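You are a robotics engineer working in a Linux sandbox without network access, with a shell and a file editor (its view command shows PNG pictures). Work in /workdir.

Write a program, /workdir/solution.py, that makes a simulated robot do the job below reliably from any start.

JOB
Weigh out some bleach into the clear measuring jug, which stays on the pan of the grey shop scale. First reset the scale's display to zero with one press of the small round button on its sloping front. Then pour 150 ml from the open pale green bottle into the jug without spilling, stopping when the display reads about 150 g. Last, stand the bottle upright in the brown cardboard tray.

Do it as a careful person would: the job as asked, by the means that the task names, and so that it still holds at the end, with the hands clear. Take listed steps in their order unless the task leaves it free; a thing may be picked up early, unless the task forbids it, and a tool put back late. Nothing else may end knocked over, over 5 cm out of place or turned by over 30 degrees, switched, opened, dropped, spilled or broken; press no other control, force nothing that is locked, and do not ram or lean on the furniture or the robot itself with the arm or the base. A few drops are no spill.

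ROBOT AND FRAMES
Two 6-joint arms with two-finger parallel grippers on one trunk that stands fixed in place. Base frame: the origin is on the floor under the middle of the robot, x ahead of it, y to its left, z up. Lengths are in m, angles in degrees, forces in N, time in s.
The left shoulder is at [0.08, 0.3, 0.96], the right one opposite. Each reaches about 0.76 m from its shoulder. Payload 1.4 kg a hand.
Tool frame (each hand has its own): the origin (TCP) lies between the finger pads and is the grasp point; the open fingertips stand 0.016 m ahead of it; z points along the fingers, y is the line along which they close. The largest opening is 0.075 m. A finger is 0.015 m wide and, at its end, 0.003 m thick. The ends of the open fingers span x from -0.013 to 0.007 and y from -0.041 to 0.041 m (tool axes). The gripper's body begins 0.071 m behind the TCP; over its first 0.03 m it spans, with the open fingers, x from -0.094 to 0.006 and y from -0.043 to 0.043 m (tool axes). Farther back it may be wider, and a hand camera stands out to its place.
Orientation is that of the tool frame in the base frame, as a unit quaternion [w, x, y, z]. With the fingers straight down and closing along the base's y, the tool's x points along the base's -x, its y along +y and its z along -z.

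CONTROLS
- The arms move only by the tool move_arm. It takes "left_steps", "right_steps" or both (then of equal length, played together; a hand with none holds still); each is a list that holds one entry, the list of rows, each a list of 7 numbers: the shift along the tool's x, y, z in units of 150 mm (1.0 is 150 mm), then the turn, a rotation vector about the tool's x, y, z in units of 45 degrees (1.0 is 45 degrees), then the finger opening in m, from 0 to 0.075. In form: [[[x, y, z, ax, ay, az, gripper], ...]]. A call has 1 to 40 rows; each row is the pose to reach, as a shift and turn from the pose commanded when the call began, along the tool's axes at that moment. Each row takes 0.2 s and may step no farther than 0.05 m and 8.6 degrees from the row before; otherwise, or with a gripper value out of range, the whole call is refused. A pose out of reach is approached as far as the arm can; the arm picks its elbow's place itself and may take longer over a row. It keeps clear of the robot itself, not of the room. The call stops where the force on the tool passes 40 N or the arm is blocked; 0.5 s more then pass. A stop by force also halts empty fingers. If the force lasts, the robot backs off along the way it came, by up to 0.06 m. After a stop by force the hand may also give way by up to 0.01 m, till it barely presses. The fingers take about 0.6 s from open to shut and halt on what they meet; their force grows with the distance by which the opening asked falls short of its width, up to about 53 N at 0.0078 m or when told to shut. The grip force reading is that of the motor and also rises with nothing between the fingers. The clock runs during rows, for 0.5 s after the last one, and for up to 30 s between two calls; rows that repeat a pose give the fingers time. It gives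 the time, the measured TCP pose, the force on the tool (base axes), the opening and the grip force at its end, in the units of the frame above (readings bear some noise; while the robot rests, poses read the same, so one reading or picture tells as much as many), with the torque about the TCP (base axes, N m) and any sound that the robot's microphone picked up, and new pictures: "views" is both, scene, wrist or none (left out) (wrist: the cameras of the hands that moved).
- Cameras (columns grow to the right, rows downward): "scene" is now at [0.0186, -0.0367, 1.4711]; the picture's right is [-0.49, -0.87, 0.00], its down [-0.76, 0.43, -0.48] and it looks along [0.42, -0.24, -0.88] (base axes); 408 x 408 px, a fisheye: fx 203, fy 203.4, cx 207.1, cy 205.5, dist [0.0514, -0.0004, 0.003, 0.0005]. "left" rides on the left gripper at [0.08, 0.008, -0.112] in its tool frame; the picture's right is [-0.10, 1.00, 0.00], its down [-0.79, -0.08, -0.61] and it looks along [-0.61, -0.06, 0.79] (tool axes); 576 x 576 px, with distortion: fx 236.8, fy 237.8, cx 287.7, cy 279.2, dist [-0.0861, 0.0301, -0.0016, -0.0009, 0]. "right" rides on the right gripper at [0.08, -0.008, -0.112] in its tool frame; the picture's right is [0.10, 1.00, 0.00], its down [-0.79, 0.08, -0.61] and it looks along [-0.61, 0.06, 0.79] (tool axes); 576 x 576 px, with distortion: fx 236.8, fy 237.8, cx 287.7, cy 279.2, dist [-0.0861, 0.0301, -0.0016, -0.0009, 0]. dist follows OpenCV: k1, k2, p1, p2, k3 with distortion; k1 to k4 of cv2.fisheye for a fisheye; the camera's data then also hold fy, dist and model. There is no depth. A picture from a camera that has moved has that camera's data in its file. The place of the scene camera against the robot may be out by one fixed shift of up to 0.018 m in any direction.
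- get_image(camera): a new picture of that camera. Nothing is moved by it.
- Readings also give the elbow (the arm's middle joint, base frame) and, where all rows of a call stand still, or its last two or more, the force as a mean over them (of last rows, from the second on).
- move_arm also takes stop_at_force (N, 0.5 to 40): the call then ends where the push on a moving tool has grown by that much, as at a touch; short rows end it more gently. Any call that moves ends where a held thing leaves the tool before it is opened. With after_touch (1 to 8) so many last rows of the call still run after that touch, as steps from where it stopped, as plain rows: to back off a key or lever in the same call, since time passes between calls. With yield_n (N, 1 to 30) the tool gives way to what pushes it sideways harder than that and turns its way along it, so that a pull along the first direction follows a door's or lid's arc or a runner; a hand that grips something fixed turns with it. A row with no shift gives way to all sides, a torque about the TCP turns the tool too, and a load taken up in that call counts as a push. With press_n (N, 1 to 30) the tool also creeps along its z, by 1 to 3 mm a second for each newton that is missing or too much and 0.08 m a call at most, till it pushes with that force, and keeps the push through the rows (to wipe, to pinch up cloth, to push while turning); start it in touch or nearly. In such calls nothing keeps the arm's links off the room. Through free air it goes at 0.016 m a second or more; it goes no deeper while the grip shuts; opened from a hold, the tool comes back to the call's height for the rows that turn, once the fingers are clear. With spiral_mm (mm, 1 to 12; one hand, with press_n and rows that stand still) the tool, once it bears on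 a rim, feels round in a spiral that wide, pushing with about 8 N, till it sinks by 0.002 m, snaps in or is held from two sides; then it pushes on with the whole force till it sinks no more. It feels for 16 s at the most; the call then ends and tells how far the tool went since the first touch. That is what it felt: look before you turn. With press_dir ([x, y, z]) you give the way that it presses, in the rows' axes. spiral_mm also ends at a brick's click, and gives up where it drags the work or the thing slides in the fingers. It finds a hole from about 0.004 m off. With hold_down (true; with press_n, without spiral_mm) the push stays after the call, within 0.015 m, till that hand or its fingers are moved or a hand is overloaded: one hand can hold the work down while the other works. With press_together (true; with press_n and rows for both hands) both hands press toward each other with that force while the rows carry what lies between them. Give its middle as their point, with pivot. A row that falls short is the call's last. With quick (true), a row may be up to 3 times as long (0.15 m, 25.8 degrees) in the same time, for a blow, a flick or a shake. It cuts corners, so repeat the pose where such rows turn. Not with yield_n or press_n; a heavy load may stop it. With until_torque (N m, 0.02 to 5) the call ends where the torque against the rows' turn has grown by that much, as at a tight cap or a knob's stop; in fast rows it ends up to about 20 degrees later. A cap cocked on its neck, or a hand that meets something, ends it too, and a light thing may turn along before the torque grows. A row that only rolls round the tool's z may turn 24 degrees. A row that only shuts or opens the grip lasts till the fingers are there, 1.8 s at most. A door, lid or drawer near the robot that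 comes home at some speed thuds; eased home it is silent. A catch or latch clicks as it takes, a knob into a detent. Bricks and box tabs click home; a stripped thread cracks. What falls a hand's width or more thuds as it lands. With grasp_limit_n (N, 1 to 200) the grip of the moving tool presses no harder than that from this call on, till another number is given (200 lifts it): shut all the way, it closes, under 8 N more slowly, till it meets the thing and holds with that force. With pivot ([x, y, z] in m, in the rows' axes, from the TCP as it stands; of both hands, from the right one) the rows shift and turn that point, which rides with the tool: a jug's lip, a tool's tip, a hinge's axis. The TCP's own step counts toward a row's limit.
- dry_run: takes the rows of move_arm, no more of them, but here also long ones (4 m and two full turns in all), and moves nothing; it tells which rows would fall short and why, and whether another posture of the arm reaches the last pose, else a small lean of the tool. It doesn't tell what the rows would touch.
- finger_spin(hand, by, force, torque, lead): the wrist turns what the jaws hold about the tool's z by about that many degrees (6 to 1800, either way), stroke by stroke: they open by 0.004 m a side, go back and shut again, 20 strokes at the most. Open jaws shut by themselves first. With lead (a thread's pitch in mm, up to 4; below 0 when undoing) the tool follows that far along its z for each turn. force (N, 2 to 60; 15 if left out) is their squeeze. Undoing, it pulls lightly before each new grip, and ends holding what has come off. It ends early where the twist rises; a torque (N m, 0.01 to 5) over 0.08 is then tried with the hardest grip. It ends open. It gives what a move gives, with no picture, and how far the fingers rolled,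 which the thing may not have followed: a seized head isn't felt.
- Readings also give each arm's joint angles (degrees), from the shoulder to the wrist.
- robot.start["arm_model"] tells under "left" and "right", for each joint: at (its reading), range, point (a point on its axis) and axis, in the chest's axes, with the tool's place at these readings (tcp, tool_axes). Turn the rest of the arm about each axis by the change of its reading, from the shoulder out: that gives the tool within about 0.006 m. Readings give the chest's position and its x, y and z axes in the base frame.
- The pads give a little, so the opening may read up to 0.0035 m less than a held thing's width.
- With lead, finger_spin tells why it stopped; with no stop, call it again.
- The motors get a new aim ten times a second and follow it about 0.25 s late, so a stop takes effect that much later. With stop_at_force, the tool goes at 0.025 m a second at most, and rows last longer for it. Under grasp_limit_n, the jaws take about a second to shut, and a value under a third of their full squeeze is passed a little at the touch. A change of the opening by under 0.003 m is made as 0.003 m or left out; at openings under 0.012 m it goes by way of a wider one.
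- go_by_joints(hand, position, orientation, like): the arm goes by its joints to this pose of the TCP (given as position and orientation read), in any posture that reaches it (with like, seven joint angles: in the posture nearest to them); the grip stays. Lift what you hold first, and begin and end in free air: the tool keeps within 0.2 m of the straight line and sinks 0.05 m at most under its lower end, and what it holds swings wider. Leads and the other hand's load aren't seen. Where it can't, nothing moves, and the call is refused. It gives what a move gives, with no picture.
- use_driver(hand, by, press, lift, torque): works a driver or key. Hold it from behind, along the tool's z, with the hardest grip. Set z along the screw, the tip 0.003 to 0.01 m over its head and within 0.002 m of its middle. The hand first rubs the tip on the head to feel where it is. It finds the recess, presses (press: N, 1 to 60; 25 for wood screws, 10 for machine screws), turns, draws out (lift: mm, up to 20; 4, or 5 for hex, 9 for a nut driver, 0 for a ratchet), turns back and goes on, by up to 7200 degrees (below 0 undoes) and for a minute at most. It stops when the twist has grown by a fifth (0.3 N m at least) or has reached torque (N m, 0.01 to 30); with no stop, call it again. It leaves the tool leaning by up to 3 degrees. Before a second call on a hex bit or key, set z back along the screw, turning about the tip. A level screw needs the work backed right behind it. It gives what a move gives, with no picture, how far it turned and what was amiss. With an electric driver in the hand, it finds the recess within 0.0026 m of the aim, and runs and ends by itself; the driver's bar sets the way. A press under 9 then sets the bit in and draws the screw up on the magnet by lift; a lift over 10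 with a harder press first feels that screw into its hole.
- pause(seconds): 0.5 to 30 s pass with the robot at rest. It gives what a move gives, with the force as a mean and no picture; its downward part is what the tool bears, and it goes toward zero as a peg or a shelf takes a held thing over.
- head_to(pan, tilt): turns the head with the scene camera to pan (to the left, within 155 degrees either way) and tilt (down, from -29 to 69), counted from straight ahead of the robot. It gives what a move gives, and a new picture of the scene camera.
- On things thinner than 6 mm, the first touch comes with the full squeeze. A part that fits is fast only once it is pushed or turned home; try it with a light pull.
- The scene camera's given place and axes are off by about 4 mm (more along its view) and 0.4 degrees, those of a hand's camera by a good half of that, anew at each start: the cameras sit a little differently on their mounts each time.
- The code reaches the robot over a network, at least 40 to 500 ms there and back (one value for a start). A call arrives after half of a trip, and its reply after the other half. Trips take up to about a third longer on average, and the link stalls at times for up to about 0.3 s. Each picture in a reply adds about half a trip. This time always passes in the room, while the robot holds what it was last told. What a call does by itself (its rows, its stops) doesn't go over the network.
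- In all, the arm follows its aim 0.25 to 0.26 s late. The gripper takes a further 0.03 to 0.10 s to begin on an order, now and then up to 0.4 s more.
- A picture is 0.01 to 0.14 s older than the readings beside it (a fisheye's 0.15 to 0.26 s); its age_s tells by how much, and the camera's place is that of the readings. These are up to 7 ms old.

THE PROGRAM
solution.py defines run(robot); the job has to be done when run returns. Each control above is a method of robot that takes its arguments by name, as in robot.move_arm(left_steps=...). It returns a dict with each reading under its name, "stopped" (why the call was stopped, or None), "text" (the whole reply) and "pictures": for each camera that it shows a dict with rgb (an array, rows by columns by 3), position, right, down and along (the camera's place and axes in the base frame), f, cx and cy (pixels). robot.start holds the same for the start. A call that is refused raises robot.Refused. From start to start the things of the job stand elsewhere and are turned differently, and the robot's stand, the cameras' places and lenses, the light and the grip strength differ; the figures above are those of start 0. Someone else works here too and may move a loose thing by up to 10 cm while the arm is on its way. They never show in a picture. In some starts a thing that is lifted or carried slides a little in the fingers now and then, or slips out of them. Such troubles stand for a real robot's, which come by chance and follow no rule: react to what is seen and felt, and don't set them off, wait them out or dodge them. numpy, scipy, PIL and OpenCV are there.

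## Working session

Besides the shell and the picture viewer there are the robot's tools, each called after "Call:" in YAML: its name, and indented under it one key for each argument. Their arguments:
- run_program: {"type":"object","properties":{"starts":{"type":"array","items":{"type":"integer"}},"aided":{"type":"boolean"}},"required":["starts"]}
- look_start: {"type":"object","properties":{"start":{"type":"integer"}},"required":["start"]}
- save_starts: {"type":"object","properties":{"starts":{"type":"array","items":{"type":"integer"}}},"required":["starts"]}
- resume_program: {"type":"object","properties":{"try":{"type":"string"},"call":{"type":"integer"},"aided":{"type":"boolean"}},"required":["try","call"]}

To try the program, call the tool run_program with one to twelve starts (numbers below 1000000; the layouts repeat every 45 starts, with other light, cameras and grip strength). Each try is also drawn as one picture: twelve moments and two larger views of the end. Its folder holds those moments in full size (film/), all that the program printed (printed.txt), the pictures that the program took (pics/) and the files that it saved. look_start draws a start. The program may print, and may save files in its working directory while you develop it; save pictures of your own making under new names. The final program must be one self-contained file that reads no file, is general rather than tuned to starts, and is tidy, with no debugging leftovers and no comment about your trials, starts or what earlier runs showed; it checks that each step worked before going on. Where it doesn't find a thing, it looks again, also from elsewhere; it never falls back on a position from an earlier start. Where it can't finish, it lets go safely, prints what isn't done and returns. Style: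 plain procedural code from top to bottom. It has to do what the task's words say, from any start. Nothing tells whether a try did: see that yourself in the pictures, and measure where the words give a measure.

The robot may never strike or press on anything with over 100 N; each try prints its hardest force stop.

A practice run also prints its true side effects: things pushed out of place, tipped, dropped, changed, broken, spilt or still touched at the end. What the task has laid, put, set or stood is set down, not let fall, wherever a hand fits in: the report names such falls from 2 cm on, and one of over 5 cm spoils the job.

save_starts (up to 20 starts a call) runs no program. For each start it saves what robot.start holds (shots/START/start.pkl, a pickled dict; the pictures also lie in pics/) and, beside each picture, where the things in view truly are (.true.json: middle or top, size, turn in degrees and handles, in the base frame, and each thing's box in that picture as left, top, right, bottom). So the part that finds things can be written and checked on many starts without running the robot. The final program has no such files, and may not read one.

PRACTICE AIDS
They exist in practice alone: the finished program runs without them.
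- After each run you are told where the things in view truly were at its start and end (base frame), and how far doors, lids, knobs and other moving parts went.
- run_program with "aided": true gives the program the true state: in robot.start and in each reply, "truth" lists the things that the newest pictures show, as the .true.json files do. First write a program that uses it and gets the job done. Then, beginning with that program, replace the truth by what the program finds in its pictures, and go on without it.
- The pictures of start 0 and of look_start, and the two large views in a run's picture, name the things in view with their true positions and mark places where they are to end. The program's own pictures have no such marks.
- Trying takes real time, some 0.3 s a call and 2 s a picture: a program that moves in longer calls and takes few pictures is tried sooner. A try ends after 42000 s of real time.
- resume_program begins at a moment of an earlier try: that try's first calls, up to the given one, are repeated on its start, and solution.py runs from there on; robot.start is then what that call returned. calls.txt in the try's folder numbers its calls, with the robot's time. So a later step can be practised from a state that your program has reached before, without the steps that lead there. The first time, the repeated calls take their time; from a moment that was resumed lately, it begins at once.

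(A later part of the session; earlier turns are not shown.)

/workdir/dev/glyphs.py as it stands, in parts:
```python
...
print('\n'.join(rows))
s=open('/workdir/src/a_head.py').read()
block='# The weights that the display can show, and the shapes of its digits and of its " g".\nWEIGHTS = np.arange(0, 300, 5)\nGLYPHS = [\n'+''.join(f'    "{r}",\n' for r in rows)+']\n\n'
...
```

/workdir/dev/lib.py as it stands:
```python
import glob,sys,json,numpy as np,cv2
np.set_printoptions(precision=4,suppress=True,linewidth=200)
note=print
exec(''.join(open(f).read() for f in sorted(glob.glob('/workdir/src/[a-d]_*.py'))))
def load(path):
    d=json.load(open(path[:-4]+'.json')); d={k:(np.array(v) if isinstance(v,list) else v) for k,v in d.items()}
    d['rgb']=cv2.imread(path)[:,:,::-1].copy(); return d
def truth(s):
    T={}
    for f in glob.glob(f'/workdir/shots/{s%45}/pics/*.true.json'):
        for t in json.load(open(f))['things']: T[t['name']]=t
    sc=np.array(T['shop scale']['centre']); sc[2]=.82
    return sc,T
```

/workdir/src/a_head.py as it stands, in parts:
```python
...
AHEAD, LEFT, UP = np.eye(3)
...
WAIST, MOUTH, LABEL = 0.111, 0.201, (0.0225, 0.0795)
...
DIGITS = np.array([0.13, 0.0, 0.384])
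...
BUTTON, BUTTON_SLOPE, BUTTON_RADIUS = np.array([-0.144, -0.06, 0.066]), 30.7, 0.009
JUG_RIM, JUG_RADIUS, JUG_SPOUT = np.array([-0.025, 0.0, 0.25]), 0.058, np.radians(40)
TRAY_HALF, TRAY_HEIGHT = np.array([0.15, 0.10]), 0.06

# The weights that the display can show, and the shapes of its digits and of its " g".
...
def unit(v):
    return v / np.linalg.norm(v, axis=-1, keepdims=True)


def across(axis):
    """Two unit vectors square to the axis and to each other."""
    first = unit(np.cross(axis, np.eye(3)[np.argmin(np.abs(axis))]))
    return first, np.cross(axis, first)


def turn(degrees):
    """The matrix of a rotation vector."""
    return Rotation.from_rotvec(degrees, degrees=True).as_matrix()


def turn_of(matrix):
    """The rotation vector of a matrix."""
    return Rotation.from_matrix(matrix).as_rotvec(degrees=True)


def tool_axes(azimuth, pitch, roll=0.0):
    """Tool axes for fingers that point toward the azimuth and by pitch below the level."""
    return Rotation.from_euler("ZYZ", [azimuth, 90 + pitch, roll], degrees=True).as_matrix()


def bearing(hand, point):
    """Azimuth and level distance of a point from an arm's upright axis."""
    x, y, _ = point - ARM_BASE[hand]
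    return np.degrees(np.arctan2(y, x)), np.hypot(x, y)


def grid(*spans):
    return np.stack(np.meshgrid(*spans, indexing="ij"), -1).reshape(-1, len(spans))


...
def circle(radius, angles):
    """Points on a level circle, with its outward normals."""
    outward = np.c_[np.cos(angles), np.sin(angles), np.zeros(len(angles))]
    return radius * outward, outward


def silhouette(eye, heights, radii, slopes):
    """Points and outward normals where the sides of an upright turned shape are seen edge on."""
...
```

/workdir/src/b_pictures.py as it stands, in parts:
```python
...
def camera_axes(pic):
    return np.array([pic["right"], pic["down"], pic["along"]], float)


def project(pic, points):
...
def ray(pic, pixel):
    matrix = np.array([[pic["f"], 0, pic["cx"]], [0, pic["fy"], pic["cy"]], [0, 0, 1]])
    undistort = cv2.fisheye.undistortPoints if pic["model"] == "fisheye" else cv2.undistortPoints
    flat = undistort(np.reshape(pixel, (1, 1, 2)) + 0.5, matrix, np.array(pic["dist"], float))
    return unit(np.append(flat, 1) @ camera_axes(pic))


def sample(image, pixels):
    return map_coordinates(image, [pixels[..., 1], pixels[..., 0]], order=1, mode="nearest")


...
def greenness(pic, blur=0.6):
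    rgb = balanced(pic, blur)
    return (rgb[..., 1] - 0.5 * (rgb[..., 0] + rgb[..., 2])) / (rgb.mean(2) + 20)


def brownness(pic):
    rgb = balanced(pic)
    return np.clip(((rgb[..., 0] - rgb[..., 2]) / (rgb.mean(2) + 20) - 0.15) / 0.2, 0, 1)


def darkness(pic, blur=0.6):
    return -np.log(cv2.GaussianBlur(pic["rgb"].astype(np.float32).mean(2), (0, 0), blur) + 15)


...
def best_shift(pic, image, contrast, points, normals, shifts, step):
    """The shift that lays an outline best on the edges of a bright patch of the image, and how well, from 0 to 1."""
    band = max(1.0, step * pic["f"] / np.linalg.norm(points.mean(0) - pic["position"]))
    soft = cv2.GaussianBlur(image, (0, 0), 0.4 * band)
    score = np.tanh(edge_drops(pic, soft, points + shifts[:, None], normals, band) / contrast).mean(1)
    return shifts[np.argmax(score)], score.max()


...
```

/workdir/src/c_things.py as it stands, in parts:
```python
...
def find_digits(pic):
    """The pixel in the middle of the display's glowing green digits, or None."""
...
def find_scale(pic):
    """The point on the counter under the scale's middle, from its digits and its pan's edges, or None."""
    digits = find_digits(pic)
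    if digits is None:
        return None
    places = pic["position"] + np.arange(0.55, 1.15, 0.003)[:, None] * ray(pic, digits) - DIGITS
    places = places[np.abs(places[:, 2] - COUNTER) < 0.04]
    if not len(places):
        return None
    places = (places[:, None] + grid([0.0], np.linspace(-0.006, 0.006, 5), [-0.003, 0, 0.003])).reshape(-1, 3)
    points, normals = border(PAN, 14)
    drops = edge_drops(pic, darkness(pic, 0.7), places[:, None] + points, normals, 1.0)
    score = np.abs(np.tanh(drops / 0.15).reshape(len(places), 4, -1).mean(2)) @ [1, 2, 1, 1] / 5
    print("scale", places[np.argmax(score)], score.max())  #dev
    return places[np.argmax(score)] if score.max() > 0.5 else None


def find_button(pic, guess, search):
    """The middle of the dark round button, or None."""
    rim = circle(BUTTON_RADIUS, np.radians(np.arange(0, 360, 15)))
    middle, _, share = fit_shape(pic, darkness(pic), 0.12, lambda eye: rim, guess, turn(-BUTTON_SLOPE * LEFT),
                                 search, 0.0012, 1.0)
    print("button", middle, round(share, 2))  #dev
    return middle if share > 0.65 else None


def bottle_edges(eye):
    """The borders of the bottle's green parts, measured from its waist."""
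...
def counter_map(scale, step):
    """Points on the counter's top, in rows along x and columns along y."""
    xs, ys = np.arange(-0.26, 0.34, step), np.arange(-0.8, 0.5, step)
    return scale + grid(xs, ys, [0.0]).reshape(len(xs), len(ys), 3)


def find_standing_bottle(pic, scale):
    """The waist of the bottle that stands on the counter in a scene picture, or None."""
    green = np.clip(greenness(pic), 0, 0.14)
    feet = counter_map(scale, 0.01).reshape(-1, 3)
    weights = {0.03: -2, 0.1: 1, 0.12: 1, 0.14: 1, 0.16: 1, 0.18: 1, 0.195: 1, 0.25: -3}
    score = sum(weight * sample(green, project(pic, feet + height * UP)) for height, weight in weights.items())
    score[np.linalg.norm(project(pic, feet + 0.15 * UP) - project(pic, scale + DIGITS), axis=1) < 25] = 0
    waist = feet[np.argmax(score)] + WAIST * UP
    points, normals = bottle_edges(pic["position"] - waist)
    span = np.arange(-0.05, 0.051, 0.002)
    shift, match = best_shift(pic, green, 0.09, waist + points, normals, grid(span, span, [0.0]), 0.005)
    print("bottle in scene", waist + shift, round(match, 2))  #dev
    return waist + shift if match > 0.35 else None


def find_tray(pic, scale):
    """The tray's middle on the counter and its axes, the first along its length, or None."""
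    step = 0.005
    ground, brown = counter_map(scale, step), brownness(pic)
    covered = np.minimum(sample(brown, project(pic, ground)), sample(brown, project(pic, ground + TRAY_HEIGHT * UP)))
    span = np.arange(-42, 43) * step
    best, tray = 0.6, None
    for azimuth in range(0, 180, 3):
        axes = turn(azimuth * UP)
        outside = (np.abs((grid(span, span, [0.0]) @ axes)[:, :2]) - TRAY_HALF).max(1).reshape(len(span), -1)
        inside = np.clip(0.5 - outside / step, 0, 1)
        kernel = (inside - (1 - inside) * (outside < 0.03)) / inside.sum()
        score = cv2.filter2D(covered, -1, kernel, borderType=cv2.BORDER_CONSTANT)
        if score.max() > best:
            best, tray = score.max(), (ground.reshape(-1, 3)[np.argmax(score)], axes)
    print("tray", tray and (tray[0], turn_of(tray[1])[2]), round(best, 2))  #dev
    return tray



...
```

```bash
cd /workdir && for s in 33 2; do echo == $s; awk '/^scale/{print} /bottle in scene/{f=1} f{print} /^tray/{exit}' runs/011_start$s/printed.txt | cut -c1-140 | sed 's/yellow-stickered bleach //'; done
```

```text
== 33
scale [0.6674 0.0065 0.8235] 0.8598645925521851
bottle in scene [0.7594 0.2345 0.9345] 0.6
26 l t 37.0 p [0.617 0.251 0.978] lag [-3.  4. -1.] [-0.1  0.7  0.5] al [0. 0. 0. 0. 0. 0.] F [-5.  1. -1.] w 0.075  
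   TRUTH bleach cap [0.85, 0.27, 0.83] tilt 0 yaw 0.0
bottle [0.7713 0.2222 0.8926] [ 0.0522 -0.0036  0.9986] 0.76
28 l t 39.9 p [0.679 0.233 0.898] lag [-3.  3.  1.] [0.2 0.7 0. ] al [0. 0. 0. 0. 0. 0.] F [-6.  2.  1.] w 0.075  
bottle [0.784  0.223  0.8965] [ 0.1586 -0.0271  0.987 ] 0.95
30 l t 41.7 p [0.724 0.229 0.91 ] lag [-1.  0.  4.] [-0.3 -0.5  0.2] al [0. 0. 0. 0. 0. 0.] F [-11.   1.   0.] w 0.075  
bottle [0.7791 0.2262 0.908 ] [ 0.1423 -0.0221  0.9896] 0.93
32 l t 43.8 p [0.778 0.225 0.915] lag [-1. -1.  7.] [-0.1 -0.5  0.5] al [0. 0. 0. 0. 0. 0.] F [-11.   0.  -0.] w 0.075  
33 l t 44.5 p [0.779 0.225 0.909] lag [-1. -2.  7.] [-0.3 -0.6  0.2] al [ 1.  1. -6.  0.  0. -0.] F [-15.   1.   0.] w 0.075  
35 l t 46.5 p [0.78  0.225 0.909] lag [ 0. -2.  7.] [-0.1 -0.9  0.1] al [ 1.  1. -6.  0.  0. -0.] F [-3. -0.  1.] w 0.0674  
   TRUTH bottle [0.768, 0.229, 0.921] tilt 2 yaw -80.0
36 l t 48.7 p [0.774 0.225 0.912] lag [ -7.  -0. -41.] [0.4 4.7 0.1] al [ 1.  1. 19. -0. -3. -0.] F [ 9. -1. -4.] w 0.0674  
   TRUTH bottle [0.775, 0.229, 0.944] tilt 2 yaw -80.0
37 l t 50.2 p [0.775 0.225 0.936] lag [-11.  -1. -37.] [ 0.6  5.9 -0. ] al [ 6.  1. 39. -0. -5. -0.] F [-9.  1. -3.] w 0.0672  
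   TRUTH bottle [0.757, 0.24, 0.93] tilt 4 yaw -80.0
39 l t 51.4 p [0.764 0.238 0.921] lag [-12.  -1. -57.] [0.5 7.9 0.2] al [ 6.  1. 39. -0. -5. -0.] F [20. -3. -4.] w 0.0672  
   TRUTH bottle [0.49, 0.229, 0.966] tilt 2 yaw -83.0
40 l t 55.8 p [0.515 0.228 0.946] lag [-13.   4. -32.] [1.2 6.5 0.1] al [ 6.  1. 39. -0. -5. -0.] F [ 7. -0. -4.] w 0.0596  
   TRUTH bottle [0.496, 0.226, 0.967] tilt 3 yaw -83.0
41 l t 56.8 p [0.522 0.224 0.947] lag [-13.   4. -24.] [ 1.4  5.6 -0.2] al [13. -3. 32. -1. -6. -0.] F [0. 1. 0.] w 0.0596  
   TRUTH bottle [0.495, 0.226, 0.958] tilt 2 yaw -83.0
42 l t 57.8 p [0.521 0.224 0.938] lag [-14.   4. -25.] [ 1.4  6.  -0.2] al [13. -3. 54. -1. -6. -0.] F [1. 0. 0.] w 0.0596  
   TRUTH bottle [0.493, 0.227, 0.951] tilt 2 yaw -83.0
43 l t 58.8 p [0.519 0.225 0.931] lag [-13.   4. -24.] [0.8 5.3 0.1] al [10. -3. 46. -1. -5. -0.] F [ 1.  1. -2.] w 0.0596  
   TRUTH bottle [0.492, 0.226, 0.942] tilt 1 yaw -83.0
44 l t 59.8 p [0.518 0.224 0.923] lag [-14.   3. -25.] [0.9 5.8 0. ] al [ 9. -2. 38. -1. -5. -0.] F [ 0. -0. -1.] w 0.0596  
   TRUTH bottle [0.493, 0.226, 0.933] tilt 1 yaw -83.0
45 l t 60.8 p [0.518 0.224 0.913] lag [-14.   3. -26.] [0.9 6.  0. ] al [10. -2. 30. -1. -5. -0.] F [-0.  1. -1.] w 0.0596  
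   TRUTH bottle [0.493, 0.226, 0.925] tilt 1 yaw -83.0
46 l t 61.8 p [0.519 0.224 0.906] lag [-14.   3. -26.] [1.  6.1 0. ] al [10. -3. 22. -1. -5. -0.] F [-1.  0. -1.] w 0.0596  
   TRUTH bottle [0.494, 0.226, 0.92] tilt 1 yaw -83.0
47 l t 62.8 p [0.519 0.224 0.9  ] lag [-13.   3. -23.] [0.9 5.7 0. ] al [10. -3. 14. -1. -5. -0.] F [0. 1. 2.] w 0.0596  
48 l t 63.8 p [0.521 0.224 0.899] lag [-10.   3. -16.] [ 0.7  3.8 -0. ] al [ 9. -2.  6. -1. -5. -0.] F [-0.  2. -1.] w 0.0596  
49 l t 64.8 p [0.522 0.224 0.9  ] lag [-6.  2. -8.] [0.3 2.2 0. ] al [ 6. -2. -2. -1. -3. -0.] F [ 2. -2. -1.] w 0.0596  
   TRUTH bottle [0.497, 0.225, 0.92] tilt 3 yaw -83.0
50 l t 65.8 p [0.523 0.223 0.899] lag [-3.  1. -0.] [ 0.1  0.5 -0.1] al [  3.  -1. -10.  -0.  -2.  -0.] F [-2.  0.  0.] w 0.0596  
51 l t 66.8 p [0.524 0.224 0.899] lag [1. 1. 7.] [-0.2 -1.1  0.2] al [  0.  -0. -18.  -0.  -0.  -0.] F [-1.  0.  2.] w 0.0596  
   TRUTH bottle [0.502, 0.224, 0.92] tilt 5 yaw -83.0
52 l t 67.9 p [0.528 0.224 0.898] lag [ 6.  0. 15.] [-0.5 -2.4  0.2] al [  0.  -0. -26.  -0.  -0.  -0.] F [-2. -0.  2.] w 0.0596  
53 l t 69.0 p [0.53  0.223 0.899] lag [ 2. -1.  5.] [-0.4 -1.5  0.1] al [0. 0. 0. 0. 0. 0.] F [-1.  1. -4.] w 0.0596  
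54 l t 70.8 p [0.528 0.224 0.897] lag [ 0. -0.  2.] [-0.1 -0.8  0.1] al [0. 0. 0. 0. 0. 0.] F [-1.  0. -2.] w 0.0748  
56 l t 73.1 p [0.472 0.233 0.906] lag [4. 0. 3.] [-0.1 -0.6 -0. ] al [0. 0. 0. 0. 0. 0.] F [ 3. -0. -2.] w 0.0748  
57 l t 74.5 p [0.396 0.244 0.947] lag [-3.  1. -2.] [ 0.3  0.1 -0.1] al [0. 0. 0. 0. 0. 0.] F [-2. -0. -3.] w 0.0748  
stands [0.4971 0.2244 0.8988] [-0.0191 -0.0075  0.9998] 0.76
59 l t 77.8 p [0.33  0.45  1.078] lag [-0. -1. -2.] [ 0.  -0.2  0.2] al [0. 0. 0. 0. 0. 0.] F [-0. -2. -4.] w 0.0748  
bottle in scene [0.4814 0.2325 0.9345] 0.52
61 r t 82.8 p [0.396 0.12  0.981] lag [ 1. -3.  1.] [-0.1  0.3 -0.8] al [0. 0. 0. 0. 0. 0.] F [-1. -4.  0.] w 0.0748  
bottle [0.4907 0.2329 0.9561] [-0.0868  0.0001  0.9962] 0.9
63 r t 85.0 p [0.433 0.16  0.955] lag [-2. -3.  4.] [-0.2  0.5 -0. ] al [0. 0. 0. 0. 0. 0.] F [-3. -5.  1.] w 0.0748  
64 r t 85.8 p [0.434 0.161 0.949] lag [-2. -3.  1.] [-0.3  0.8 -0.1] al [ 2.  3. -3.  0. -0.  0.] F [-4. -4.  1.] w 0.0748  
bottle [0.4894 0.2298 0.9541] [-0.0933 -0.0061  0.9956] 0.95
66 r t 87.2 p [0.454 0.184 0.953] lag [-0. -2.  6.] [ 0.7 -0.1 -0.1] al [ 2.  3. -3.  0. -0.  0.] F [-4. -4.  1.] w 0.0748  
bottle [0.4893 0.2297 0.9531] [-0.096  -0.0124  0.9953] 0.98
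68 r t 89.3 p [0.491 0.231 0.957] lag [-0. -1.  7.] [ 0.8 -0.3 -0. ] al [ 2.  3. -3.  0. -0.  0.] F [-6. -7.  1.] w 0.0748  
70 r t 91.2 p [0.491 0.232 0.958] lag [ 0. -0.  8.] [ 0.8 -0.3  0.1] al [ 2.  3. -3.  0. -0.  0.] F [-2. -2.  1.] w 0.0622  
   TRUTH bottle [0.498, 0.221, 0.92] tilt 4 yaw -82.0
71 r t 93.6 p [0.489 0.229 0.961] lag [ -3.  -5. -44.] [-4.2  3.6 -0.2] al [ 2.  3. 22.  3. -3.  0.] F [-1. -2. -5.] w 0.0619  
72 r t 94.8 p [0.49  0.228 0.963] lag [ -4.  -9. -61.] [-6.5  5.5 -0.2] al [ 3.  5. 41.  4. -4.  0.] F [-1. -2. -7.] w 0.0619  
   TRUTH bottle [0.502, 0.225, 0.94] tilt 4 yaw -82.0
73 r t 96.0 p [0.493 0.233 0.981] lag [ -2.  -8. -60.] [-6.7  5.7 -0.2] al [ 4.  9. 59.  6. -5.  0.] F [-0. -1. -5.] w 0.0619  
tray (array([ 0.7674, -0.3485,  0.8235]), np.float64(6.000000000000002)) 0.93
== 2
scale [ 0.6549 -0.045   0.8169] 0.8645123362541198
bottle in scene [0.7009 0.235  0.9279] 0.56
26 l t 34.4 p [0.559 0.252 0.973] lag [-3.  2.  0.] [-0.   0.3  0.6] al [0. 0. 0. 0. 0. 0.] F [-2.  0.  3.] w 0.075  
bottle [0.6827 0.2222 0.957 ] [-0.0236 -0.0573  0.9981] 0.91
28 l t 36.0 p [0.592 0.231 0.961] lag [-1. -0.  5.] [-0.4 -0.3  0.1] al [0. 0. 0. 0. 0. 0.] F [-3.  0.  2.] w 0.075  
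29 l t 36.8 p [0.593 0.232 0.955] lag [-1.  0.  4.] [-0.2  0.   0. ] al [ 1.  0. -5.  0.  0. -0.] F [-2.  2.  1.] w 0.075  
bottle [0.6788 0.2225 0.9565] [-0.0131 -0.0603  0.9981] 0.99
31 l t 38.0 p [0.618 0.228 0.955] lag [-2. -1.  3.] [-0.4 -0.7 -0.2] al [ 1.  0. -5.  0.  0. -0.] F [-8.  2.  1.] w 0.075  
bottle [0.6797 0.2225 0.9544] [-0.0186 -0.0583  0.9981] 0.97
   TRUTH bottle [0.682, 0.226, 0.92] tilt 0 yaw 42.0
33 l t 39.9 p [0.679 0.222 0.955] lag [-1. -0.  5.] [-0.4 -0.7  0.2] al [ 1.  0. -5.  0.  0. -0.] F [-8.  1.  1.] w 0.075  
35 l t 41.8 p [0.68  0.222 0.956] lag [-1. -0.  6.] [-0.3 -0.7  0.2] al [ 1.  0. -5.  0.  0. -0.] F [-2.  0.  1.] w 0.0611  
   TRUTH bottle [0.674, 0.224, 0.922] tilt 3 yaw 42.0
36 l t 43.9 p [0.674 0.224 0.96 ] lag [ -7.   1. -41.] [0.6 5.6 0.3] al [ 1.  0. 20. -0. -4. -0.] F [ 4. -1. -7.] w 0.0611  
   TRUTH bottle [0.675, 0.224, 0.928] tilt 3 yaw 42.0
37 l t 45.1 p [0.675 0.222 0.966] lag [-10.   1. -54.] [1.2 7.8 0.1] al [ 6. -1. 39. -1. -5. -0.] F [ 4. -0. -4.] w 0.0611  
   TRUTH bottle [0.679, 0.224, 0.935] tilt 2 yaw 42.0
38 l t 46.2 p [0.679 0.222 0.973] lag [-11.   1. -59.] [1.5 8.9 0.1] al [10. -1. 52. -1. -8. -0.] F [-0.  0. -4.] w 0.0611  
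   TRUTH bottle [0.673, 0.224, 0.95] tilt 1 yaw 42.0
40 l t 47.1 p [0.672 0.222 0.989] lag [ -8.   1. -49.] [1.3 7.9 0.1] al [10. -1. 52. -1. -8. -0.] F [ 8. -0. -4.] w 0.0611  
   TRUTH bottle [0.514, 0.178, 0.961] tilt 1 yaw 33.0
41 l t 50.2 p [0.512 0.174 0.998] lag [ -7.   4. -40.] [1.8 7.3 0.2] al [10. -1. 52. -1. -8. -0.] F [ 7. -0. -3.] w 0.0611  
   TRUTH bottle [0.511, 0.176, 0.957] tilt 1 yaw 33.0
42 l t 51.2 p [0.51  0.172 0.994] lag [ -8.   4. -33.] [2.  6.4 0.1] al [ 7. -3. 41. -2. -7. -0.] F [ 3. -0. -2.] w 0.0611  
43 l t 52.1 p [0.51  0.172 0.992] lag [ -8.   3. -28.] [ 2.2  5.5 -0.1] al [ 8. -4. 34. -2. -7. -0.] F [-0.  2. -1.] w 0.0611  
   TRUTH bottle [0.511, 0.176, 0.946] tilt 1 yaw 33.0
44 l t 53.1 p [0.509 0.172 0.982] lag [ -8.   4. -30.] [ 2.3  5.9 -0.2] al [ 8. -4. 56. -2. -7. -0.] F [ 1.  0. -1.] w 0.0611  
   TRUTH bottle [0.51, 0.176, 0.94] tilt 1 yaw 33.0
45 l t 54.0 p [0.508 0.172 0.976] lag [ -8.   4. -28.] [ 2.2  5.5 -0.1] al [ 7. -3. 48. -2. -6. -0.] F [ 1.  0. -2.] w 0.0611  
   TRUTH bottle [0.508, 0.177, 0.931] tilt 1 yaw 33.0
46 l t 55.0 p [0.507 0.173 0.967] lag [ -9.   4. -29.] [ 2.1  5.7 -0.1] al [ 6. -3. 40. -2. -5. -0.] F [ 0. -1. -1.] w 0.0611  
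   TRUTH bottle [0.508, 0.177, 0.923] tilt 1 yaw 33.0
47 l t 56.0 p [0.507 0.173 0.959] lag [ -9.   4. -28.] [ 2.2  5.9 -0.1] al [ 7. -3. 32. -2. -6. -0.] F [ 0.  1. -2.] w 0.0611  
   TRUTH bottle [0.511, 0.176, 0.921] tilt 1 yaw 33.0
48 l t 56.9 p [0.509 0.172 0.956] lag [ -7.   3. -23.] [ 1.9  4.9 -0.2] al [ 6. -3. 24. -2. -5. -0.] F [ 1.  0. -0.] w 0.0611  
49 l t 57.9 p [0.509 0.172 0.956] lag [ -6.   2. -15.] [ 1.2  3.3 -0.2] al [ 5. -2. 16. -1. -4. -0.] F [-0.  1. -2.] w 0.0611  
50 l t 58.8 p [0.509 0.172 0.956] lag [-4.  2. -8.] [ 0.7  1.6 -0.1] al [ 3. -2.  8. -1. -3. -0.] F [0. 1. 2.] w 0.0611  
51 l t 59.9 p [0.509 0.172 0.956] lag [-2.  1. -0.] [ 0.2  0.2 -0.1] al [ 2. -1.  0. -0. -1. -0.] F [-2.  0.  2.] w 0.0611  
52 l t 60.8 p [0.51  0.172 0.955] lag [0. 0. 7.] [-0.2 -1.3 -0.2] al [ 0. -0. -8. -0. -0. -0.] F [-3.  1.  2.] w 0.0611  
   TRUTH bottle [0.516, 0.174, 0.921] tilt 1 yaw 33.0
53 l t 61.8 p [0.514 0.171 0.955] lag [ 4. -1. 15.] [-0.6 -2.4  0. ] al [  0.  -0. -16.  -0.  -0.  -0.] F [-2.  1.  2.] w 0.0611  
54 l t 62.7 p [0.516 0.17  0.956] lag [ 2. -1.  5.] [-0.3 -1.5 -0.1] al [0. 0. 0. 0. 0. 0.] F [-2. -0. -2.] w 0.0611  
55 l t 64.5 p [0.514 0.171 0.951] lag [0. 0. 0.] [ 0.1 -0.2  0. ] al [0. 0. 0. 0. 0. 0.] F [-1.  0. -2.] w 0.075  
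   TRUTH bleach cap [0.8, 0.22, 0.83] tilt 0 yaw 0.0
57 l t 66.5 p [0.458 0.185 0.961] lag [ 2. -0.  1.] [ 0.1 -0.3 -0.2] al [0. 0. 0. 0. 0. 0.] F [ 3. -2. -1.] w 0.075  
58 l t 67.8 p [0.387 0.202 1.   ] lag [-1.  0. -5.] [ 0.3  0.3 -0.1] al [0. 0. 0. 0. 0. 0.] F [ 0. -0. -3.] w 0.075  
stands [0.5202 0.1673 0.958 ] [-0.026  -0.0439  0.9987] 0.84
60 l t 71.2 p [0.33  0.448 1.079] lag [-0. -2. -1.] [ 0.4 -0.1 -0.1] al [0. 0. 0. 0. 0. 0.] F [-2. -2. -2.] w 0.075  
bottle in scene [0.5369 0.183  0.9279] 0.55
62 r t 76.0 p [0.437 0.079 0.972] lag [-1. -4. -1.] [-0.2  0.5 -0.3] al [0. 0. 0. 0. 0. 0.] F [-4. -4. -1.] w 0.0749  
bottle [0.5153 0.1782 0.9383] [0.0436 0.0171 0.9989] 0.83
64 r t 77.7 p [0.452 0.112 0.947] lag [-0. -2.  5.] [-0.1 -0.2 -0. ] al [0. 0. 0. 0. 0. 0.] F [-2. -3.  1.] w 0.0749  
65 r t 78.5 p [0.452 0.114 0.943] lag [-1. -1.  5.] [-0.1 -0.4  0.1] al [ 0.  2. -4.  0.  0.  0.] F [-2. -3.  2.] w 0.0749  
bottle [0.5151 0.1777 0.9374] [0.0445 0.0171 0.9989] 0.93
67 r t 79.8 p [0.473 0.134 0.942] lag [-0. -2.  6.] [ 0.5 -0.7 -0.1] al [ 0.  2. -4.  0.  0.  0.] F [-2. -3. -0.] w 0.0749  
bottle [0.5168 0.177  0.9383] [0.0402 0.0102 0.9991] 0.94
   TRUTH bottle [0.517, 0.177, 0.92] tilt 0 yaw 37.0
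69 r t 81.7 p [0.515 0.178 0.94 ] lag [-2. -1.  6.] [ 0.3 -0.7 -0.3] al [ 0.  2. -4.  0.  0.  0.] F [-6. -5.  0.] w 0.0749  
71 r t 83.5 p [0.516 0.178 0.94 ] lag [-1. -0.  6.] [ 0.4 -0.6 -0.2] al [ 0.  2. -4.  0.  0.  0.] F [-4. -3.  0.] w 0.061  
   TRUTH bottle [0.51, 0.173, 0.922] tilt 3 yaw 37.0
72 r t 85.7 p [0.511 0.174 0.944] lag [ -6.  -6. -42.] [-4.1  3.9 -0. ] al [ 0.  2. 21.  3. -3. -0.] F [-0.  0. -6.] w 0.061  
   TRUTH bottle [0.512, 0.175, 0.932] tilt 3 yaw 37.0
73 r t 87.2 p [0.514 0.175 0.955] lag [ -8.  -9. -51.] [-5.5  5.4 -0. ] al [ 5.  6. 40.  4. -4.  0.] F [ 5.  5. -5.] w 0.061  
   TRUTH bottle [0.515, 0.178, 0.939] tilt 2 yaw 37.0
74 r t 88.2 p [0.515 0.179 0.962] lag [ -9.  -8. -53.] [-5.7  5.8  0.1] al [ 7.  9. 50.  5. -5.  0.] F [-5. -4. -4.] w 0.061  
tray (array([ 0.6899, -0.365 ,  0.8169]), np.float64(21.000000000000004)) 0.84
```

```bash
cd /workdir && python3 - <<'EOF'
import cv2,glob,numpy as np
t=[]
for s in (2,20,33):
    im=cv2.imread(sorted(glob.glob(f'runs/011_start{s}/pics/*_scene.png'))[-1])
    t.append(cv2.resize(im[105:225,165:265],None,fx=6,fy=6,interpolation=cv2.INTER_CUBIC))
cv2.imwrite('tmp/a.png',np.hstack(t))
EOF
for s in 2 20 33; do grep -E "^scale|click|button error" runs/011_start$s/printed.txt | cut -c1-100; done
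```

```text
scale [ 0.6549 -0.045   0.8169] 0.8645123362541198
19 r t 21.1 p [ 0.483 -0.113  0.895] lag [-6. -2.  2.] [-0.2  0.6 -0. ] al [ 4.  1.  0. -0.  0. -0.]
button error [-0.0184 -0.0057  0.003 ] gap -0.006
scale [0.6503 0.0404 0.8207] 0.8083766460418701
21 r t 24.0 p [0.48  0.001 0.907] lag [-6. -1.  5.] [-0.4  0.1  0.1] al [ 4.  1. -0.  0. -0. -0.] F 
button error [-0.024   0.0214  0.0189] gap -0.018000000000000002
scale [0.6674 0.0065 0.8235] 0.8598645925521851
19 r t 22.5 p [ 0.531 -0.056  0.903] lag [-5. -1.  5.] [-0.2  0.5 -0.4] al [ 2.  2. -0.  0. -0.  0.]
button error [ 0.0145 -0.0022  0.0068] gap -0.012000000000000002
```

View /workdir/tmp/a.png

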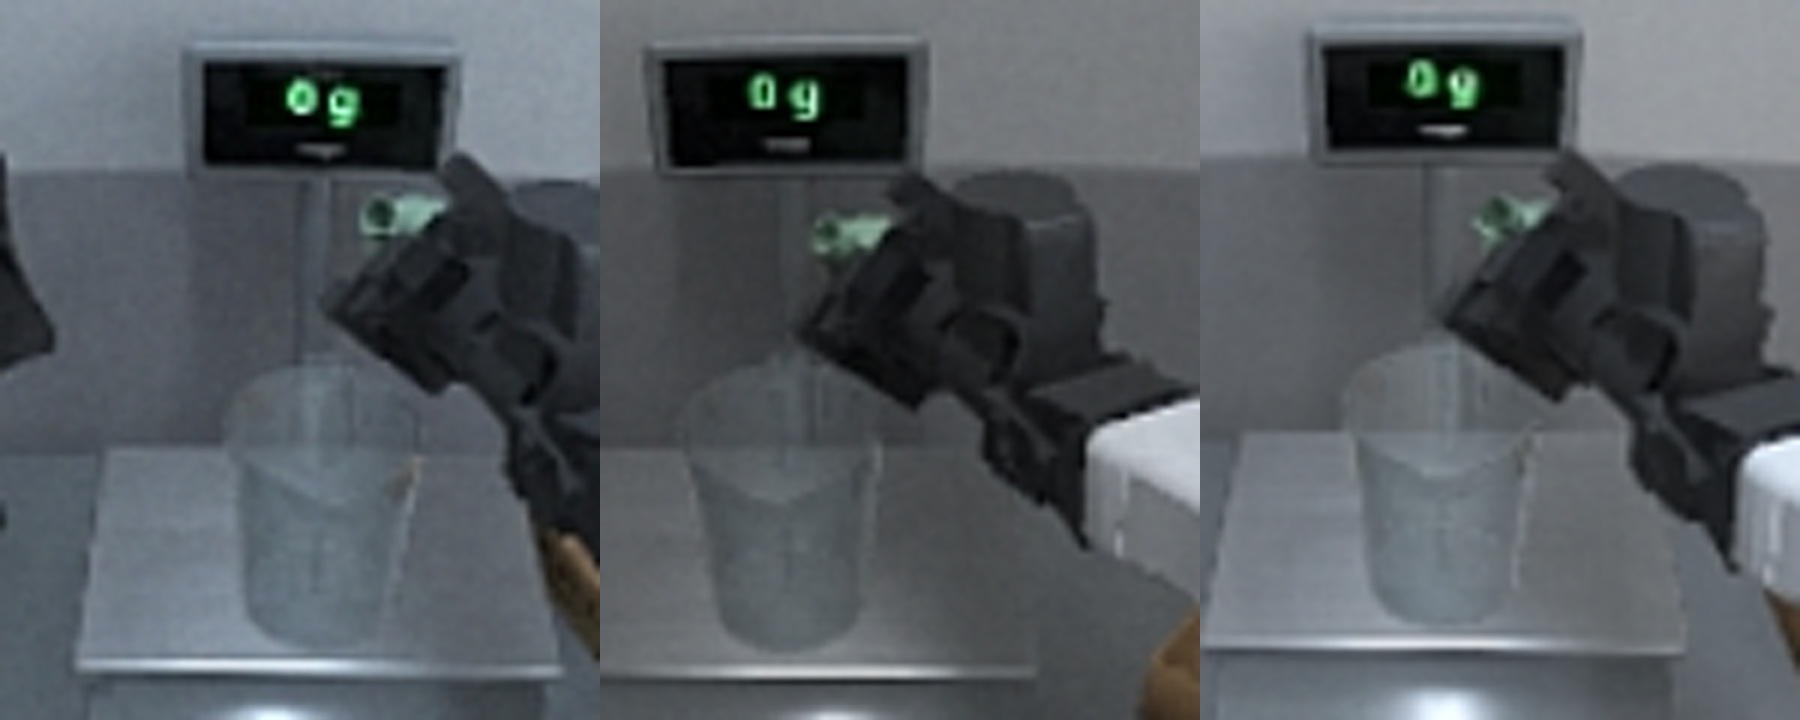

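```bash
cd /workdir && python3 - <<'EOF'
s=open('src/c_things.py').read()
a=s.index('def find_tray'); 
s=s[:a]+'''def tray_cover(pic, scale):
    """The counter's map, and how far each of its points looks covered by the brown tray, from 0 to 1."""
    ground, brown = counter_map(scale, MAP_STEP), brownness(pic)
    return ground, np.minimum(*(sample(brown, project(pic, ground + height * UP)) for height in (0, TRAY_HEIGHT)))


def beyond(tray, points):
    """How far points lie outside of the tray's walls; below zero inside."""
    middle, axes = tray
    return (np.abs(((points - middle) @ axes)[..., :2]) - TRAY_HALF).max(-1)


def find_tray(pic, scale):
    """The tray's middle on the counter and its axes, the first along its length, or None."""
    ground, covered = tray_cover(pic, scale)
    span = np.arange(-42, 43) * MAP_STEP
    best, tray = 0.6, None
    for azimuth in range(0, 180, 3):
        axes = turn(azimuth * UP)
        outside = beyond((0, axes), grid(span, span, [0.0])).reshape(len(span), -1)
        inside = np.clip(0.5 - outside / MAP_STEP, 0, 1)
        kernel = (inside - (1 - inside) * (outside < 0.03)) / inside.sum()
        score = cv2.filter2D(covered, -1, kernel, borderType=cv2.BORDER_CONSTANT)
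        if score.max() > best:
            best, tray = score.max(), (ground.reshape(-1, 3)[np.argmax(score)], axes)
    note("tray", tray and (tray[0], round(turn_of(tray[1])[2])), round(float(best), 2))  #dev
    return tray


def tray_has_moved(pic, scale, tray):
    """Whether brown shows beside the tray's known place. This holds up where the arm hides much of the tray."""
    ground, covered = tray_cover(pic, scale)
    outside = beyond(tray, ground)
    note("stray cm2", round(float(covered[(outside > 0.012) & (outside < 0.11)].sum() * MAP_STEP ** 2 * 1e4), 1))  #dev
    return covered[(outside > 0.012) & (outside < 0.11)].sum() * MAP_STEP ** 2 > 0.001


def find_jug(pic, scale):
    """The middle of the jug's rim, from the dark shape of its body against the pan in a scene picture, or None."""
    foot = scale + JUG_RIM - JUG_HEIGHT * UP
    eye, heights = pic["position"] - foot, np.linspace(0.005, 0.07, 10)
    sides = silhouette(eye, heights, JUG_FOOT + JUG_TAPER * heights, np.full(len(heights), JUG_TAPER))
    front = circle(JUG_FOOT, np.arctan2(eye[1], eye[0]) + np.linspace(-1.2, 1.2, 14))
    points, normals = (np.vstack(part) for part in zip(sides, front))
    shifts = grid(np.arange(-0.03, 0.12, 0.002), np.arange(-0.12, 0.121, 0.002), [0.0])
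    shift, match = best_shift(pic, darkness(pic), 0.08, foot + points, normals, shifts, 0.006)
    note("jug", shift, round(float(match), 2))  #dev
    return scale + JUG_RIM + shift if match > 0.45 else None


def aimed(pic, point, pixel, lift=0.0, roll=0.0):
    """The picture with its camera's pose set right, so that a known point falls on its pixel."""
    position = pic["position"] + lift * UP
    sight = unit(point - position)
    axes = camera_axes(pic) @ (turn(roll * sight) @ turn(np.degrees(np.cross(ray(pic, pixel), sight)))).T
    return {**pic, "position": position, "right": axes[0], "down": axes[1], "along": axes[2]}


def true_camera(pic, scale, rim):
    """The pose of a hand's camera, from the digits and the thin bright line of the jug's rim, or None."""
    digits, dark = find_digits(pic), darkness(pic, 0.8)
    if digits is None:
        return None
    glint = np.pad(np.tanh((cv2.blur(dark, (1, 7)) - dark) / 0.025)[1:-1, 1:-1], 1)
    step, half, span = 0.0015, 55, np.arange(-100, 101)
    level = rim + grid(step * span, step * span, [0.0]).reshape(len(span), -1, 3)
    angles = np.radians(np.arange(360))
    lip, outward = circle(JUG_RADIUS / np.cos(np.maximum(JUG_SPOUT - np.abs(angles - np.pi), 0))[:, None], angles)
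    kernel = np.zeros((2 * half + 1, 2 * half + 1), np.float32)
    rows, columns = (lip[:, :2] / step + half).round().astype(int).T
    np.add.at(kernel, (rows, columns), np.abs(outward @ unit(rim - pic["position"])))
    inner, best, found = np.s_[half:-half, half:-half], 0.36, None
    for lift, roll in grid(np.arange(-0.03, 0.051, 0.003), np.arange(-6, 6.1, 1.5)):
        camera = aimed(pic, scale + DIGITS, digits, lift, roll)
        score = cv2.filter2D(sample(glint, project(camera, level)), -1, kernel / kernel.sum())[inner]
        if score.max() > best:
            camera["position"] = camera["position"] + rim - level[inner].reshape(-1, 3)[np.argmax(score)]
            best, found = score.max(), {key: value for key, value in camera.items() if key != "rgb"}
    note("camera", found and found["position"] - pic["position"], round(float(best), 2))  #dev
    return found


def find_mouth(side_pic, scene_pic, guess, axes):
    """The middle of the held bottle's mouth, or None.

    It lies on the ray to the dark hole in the side picture, where the green neck ends in the scene picture.
    """
    sight = unit(guess - side_pic["position"])
    plane, rough, fine = np.array(across(sight)), np.arange(-0.06, 0.061, 0.003), np.arange(-0.02, 0.021, 0.001)
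    waist = guess - (MOUTH - WAIST) * axes[:, 2]
    points, normals = (part @ axes.T for part in bottle_edges((side_pic["position"] - waist) @ axes))
    green = np.clip(greenness(side_pic), 0, 0.14)
    shift, body = best_shift(side_pic, green, 0.09, waist + points, normals, grid(rough, rough) @ plane, 0.005)
    points, normals = (part @ axes.T for part in circle(0.009, np.radians(np.arange(0, 360, 15))))
    mouth = guess + shift
    shift, hole = best_shift(side_pic, darkness(side_pic), 0.5, mouth + points, normals, grid(fine, fine) @ plane, 0.002)
    note("mouth", mouth + shift - guess, round(float(body), 2), round(float(hole), 2))  #dev
    if body < 0.25 or hole < 0.45:
        return None
    mouth = mouth + shift
    sight = unit(mouth - side_pic["position"])
    points, normals = circle(0.013, np.radians(np.arange(-20, 201, 10)))
    facing = np.array([UP, LEFT, AHEAD])
    shifts = grid(np.arange(-0.05, 0.051, 0.002), fine[8:-8:2]) @ np.array([sight, UP])
    green = np.clip(greenness(scene_pic), 0, 0.14)
    shift, neck = best_shift(scene_pic, green, 0.09, mouth + points @ facing, normals @ facing, shifts, 0.005)
    note("neck", shift, round(float(neck), 2))  #dev
    return mouth + shift * [1, 1, 0] if neck > 0.4 else mouth

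'''
s=s.replace('print("scale"','note("scale"').replace('print("button"','note("button"').replace('print("bottle in','note("bottle in')
open('src/c_things.py','w').write(s)
s=open('src/a_head.py').read()
s=s.replace("np.radians(40)\n","np.radians(40)\nJUG_HEIGHT, JUG_FOOT, JUG_TAPER = 0.145, 0.05, 0.06\n").replace("TRAY_HALF, TRAY_HEIGHT = np.array([0.15, 0.10]), 0.06","TRAY_HALF, TRAY_HEIGHT, MAP_STEP = np.array([0.15, 0.10]), 0.06, 0.005")
open('src/a_head.py','w').write(s)
EOF
cat > tmp/t15.py <<'EOF'
exec(open('dev/lib.py').read())
for s in (0,1,3,5,8,10,14,17,18,21,32,34):
    pic=load(f'runs/012_start{s}/pics/002_scene.png'); note=lambda *a:None; scale=find_scale(pic); note=print; find_jug(pic,scale)
data={2:((.681,-.133,1.127),(.674,-.124,1.14)),20:((.707,-.038,1.093),(.681,-.033,1.136)),33:((.699,-.082,1.115),(.691,-.07,1.148))}
tiles=[]
for s,(c,p) in data.items():
    sc,T=truth(s); scale=find_scale(load(f'runs/011_start{s}/pics/002_scene.png'))
    pic=load(sorted(glob.glob(f'runs/011_start{s}/pics/*_left.png'))[-1]); scene=load(sorted(glob.glob(f'runs/011_start{s}/pics/*_scene.png'))[-1]); c=np.array(c); p=np.array(p)
    rim=find_jug(scene,scale); cam={**pic,**true_camera(pic,scale,rim)}
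    az=bearing('right',sc+JUG_RIM)[0]-5
    A=tool_axes(az,2,-45); G=tool_axes(az,15); B=A@G.T
    m=find_mouth(cam,scene,p+.09*B[:,2],B)
    print(s,'mouth-rim',m-rim,'true approx',c+.1005*B[:,2]-sc-JUG_RIM)
    row=[]
    for P,k,flip in ((cam,4,-1),(scene,8,1)):
        im=cv2.resize(P['rgb'][:,:,::-1],None,fx=k,fy=k,interpolation=cv2.INTER_CUBIC)
        for q in project(P,np.vstack([m,rim,rim+circle(.058,np.arange(0,6.3,.2))[0]])): cv2.circle(im,tuple(((q+.5)*k-.5).round().astype(int)),2,(0,0,255),-1)
        x,y=(project(P,(m+rim)/2)*k).astype(int)
        row.append(im[max(y-330,0):max(y-330,0)+660,x-280:x+280][::flip,::flip])
    tiles.append(np.vstack(row))
cv2.imwrite('tmp/a.png',np.hstack(tiles))
EOF
python3 tmp/t15.py
```

```text
jug [0.    0.002 0.   ] 0.94
jug [0.004 0.    0.   ] 0.96
jug [-0.002  0.002  0.   ] 0.98
jug [0.002 0.    0.   ] 0.97
jug [0.004 0.    0.   ] 0.95
jug [-0.002  0.004  0.   ] 0.94
jug [0.    0.002 0.   ] 0.95
jug [0.004 0.    0.   ] 0.94
jug [0. 0. 0.] 0.98
jug [0.    0.002 0.   ] 0.95
jug [0.002 0.002 0.   ] 0.93
jug [0. 0. 0.] 0.97
scale [ 0.6549 -0.045   0.8169] 0.8645123362541198
jug [0.004 0.008 0.   ] 0.71
camera [ 0.006   0.0255 -0.006 ] 0.53
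mouth [ 0.0233  0.0137 -0.0059] 0.45 0.97
neck [ 0.0083 -0.0112 -0.0103] 0.68
2 mouth-rim [ 0.0314 -0.0334  0.1294] true approx [ 0.0211 -0.026   0.1265]
scale [0.6503 0.0404 0.8207] 0.8083766460418701
jug [0.004 0.006 0.   ] 0.8
camera [0.018 0.012 0.003] 0.65
mouth [ 0.0387  0.0212 -0.0309] 0.36 0.94
neck [ 0.0166 -0.02   -0.0117] 0.76
20 mouth-rim [ 0.0601 -0.0332  0.0967] true approx [ 0.0396 -0.0378  0.0925]
scale [0.6674 0.0065 0.8235] 0.8598645925521851
jug [0.004 0.006 0.   ] 0.66
camera [-0.021  0.036  0.03 ] 0.63
mouth [-0.0031 -0.0025 -0.005 ] 0.29 0.95
neck [ 0.0011 -0.0016 -0.0119] 0.77
33 mouth-rim [ 0.0005 -0.0371  0.1318] true approx [-0.013  -0.0267  0.1145]
```

View /workdir/tmp/a.png

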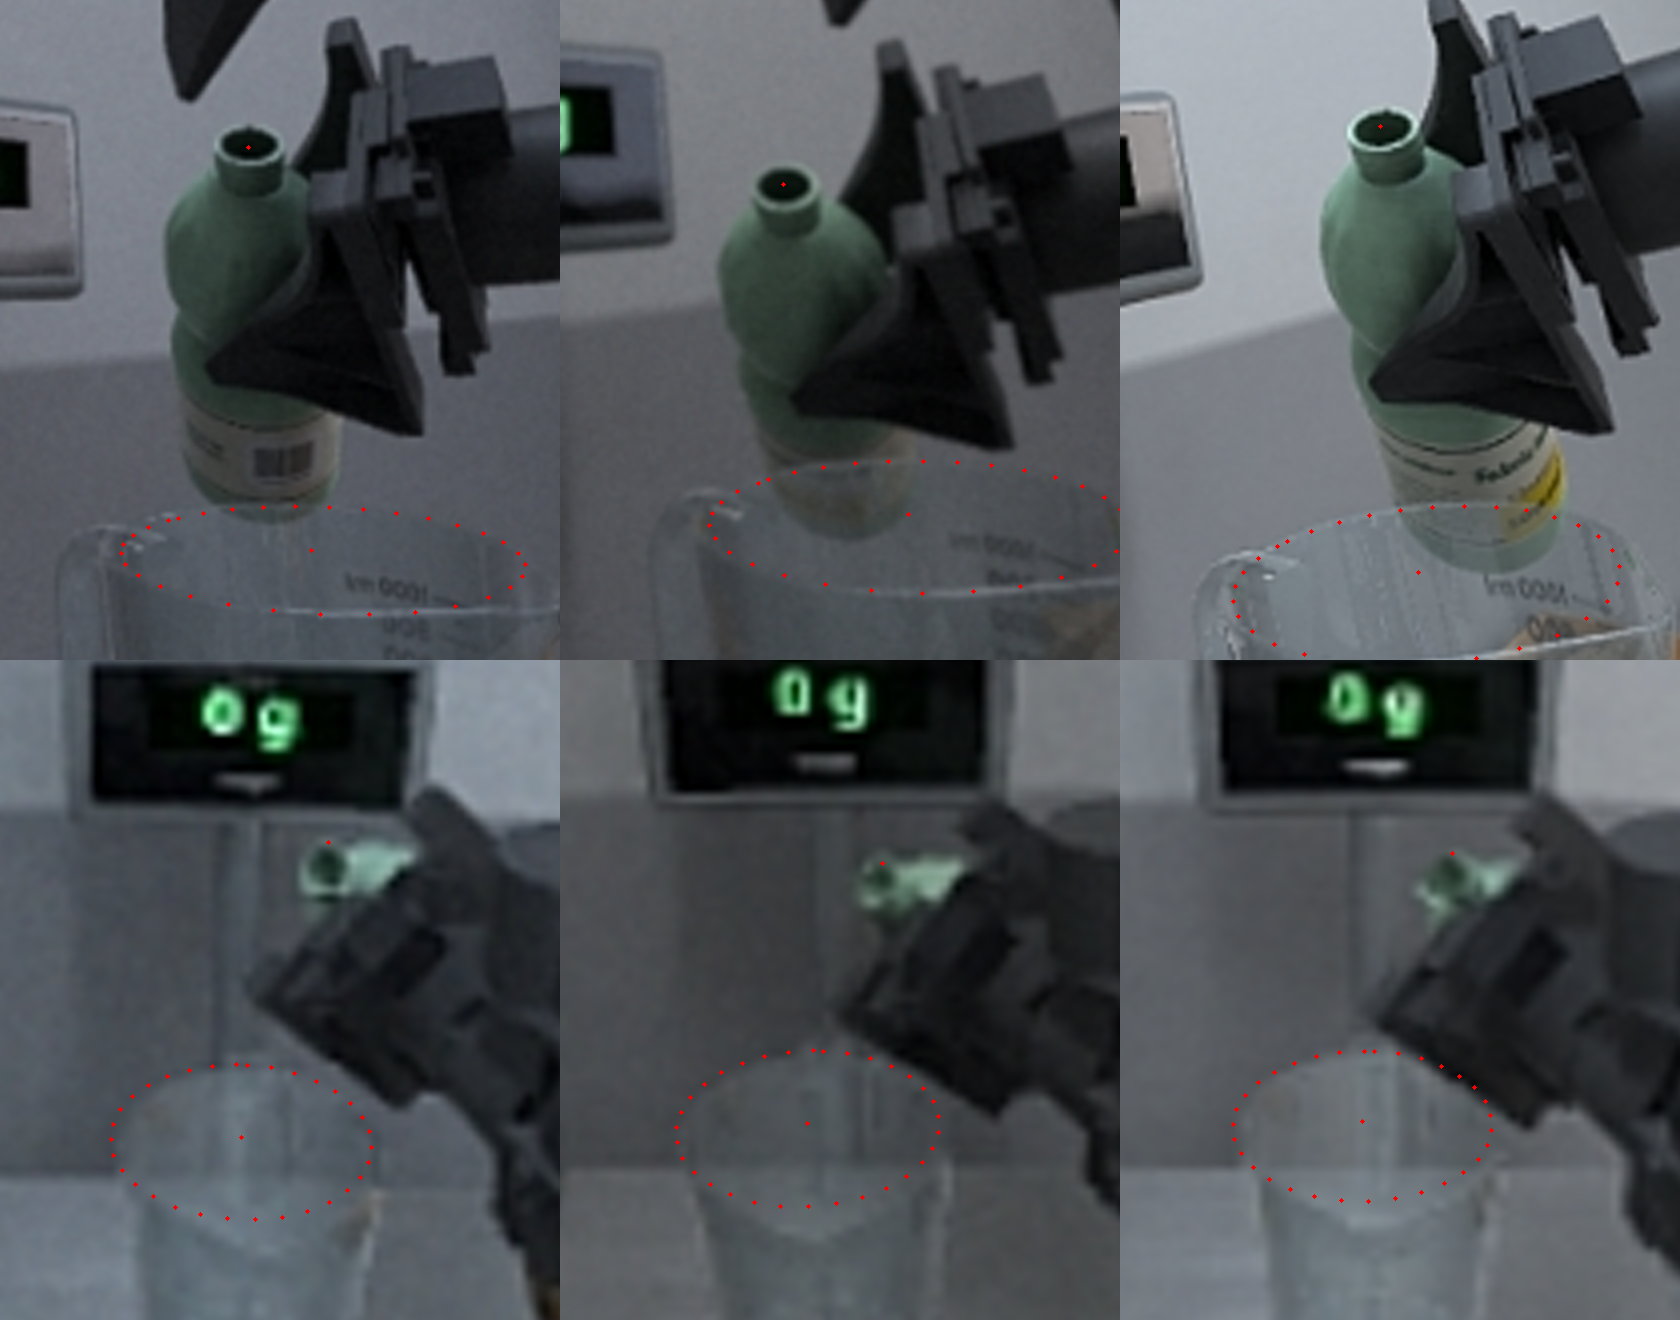

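```bash
cd /workdir && cat > tmp/t19.py <<'EOF'
exec(open('dev/lib.py').read())
tiles=[]
fs=[(s,sorted(glob.glob(f'runs/011_start{s}/pics/*_left.png'))[1]) for s in (2,20,33)]+[(s,sorted(glob.glob(f'runs/012_start{s}/pics/*_left.png'))[1]) for s in (1,5,8)]
for s,f in fs:
    sc,T=truth(s); pic=load(f); cam={**pic,**true_camera(pic,sc,sc+JUG_RIM)}
    az,el=np.radians(np.arange(-10,-85,-.125)),np.arange(.9,-.55,-.0022)
    A,E=np.meshgrid(az,el); px=project(cam,cam['position']+np.dstack([np.cos(A),np.sin(A),E]))
    im=cv2.remap(pic['rgb'][:,:,::-1].copy(),px[...,0].astype('f4'),px[...,1].astype('f4'),cv2.INTER_CUBIC)
    im=np.clip((im.astype(float)-np.median(im))*2+128,0,255).astype(np.uint8)
    for x in range(0,600,40): im[::3,x]=(0,0,255)
    im[int(.9/.0022),::2]=(255,0,0)
    tiles.append(im)
cv2.imwrite('tmp/a.png',np.vstack([np.hstack(tiles[:3]),np.hstack(tiles[3:])]))
print(T['shop scale'],T['yellow-stickered bleach bottle'])
EOF
python3 tmp/t19.py
```

```text
camera [-0.0135  0.0315  0.006 ] 0.56
camera [-0.0015  0.021   0.009 ] 0.62
camera [-0.0105  0.0285  0.036 ] 0.57
camera [0.0045 0.0135 0.009 ] 0.62
camera [-0.006  0.03   0.015] 0.55
camera [0.    0.012 0.018] 0.63
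{'name': 'shop scale', 'centre': [0.69, 0.0, 1.03], 'size': [0.32, 0.36, 0.42], 'yaw': -90.0, 'tilt': 0, 'foot_top_z': [0.82, 1.24], 'box': [-57, 330, 227, 624]} {'name': 'yellow-stickered bleach bottle', 'centre': [0.641, 0.303, 0.92], 'size': [0.07, 0.07, 0.201], 'yaw': 148.0, 'tilt': 0, 'foot_top_z': [0.82, 1.021], 'box': [279, 362, 303, 390]}
```

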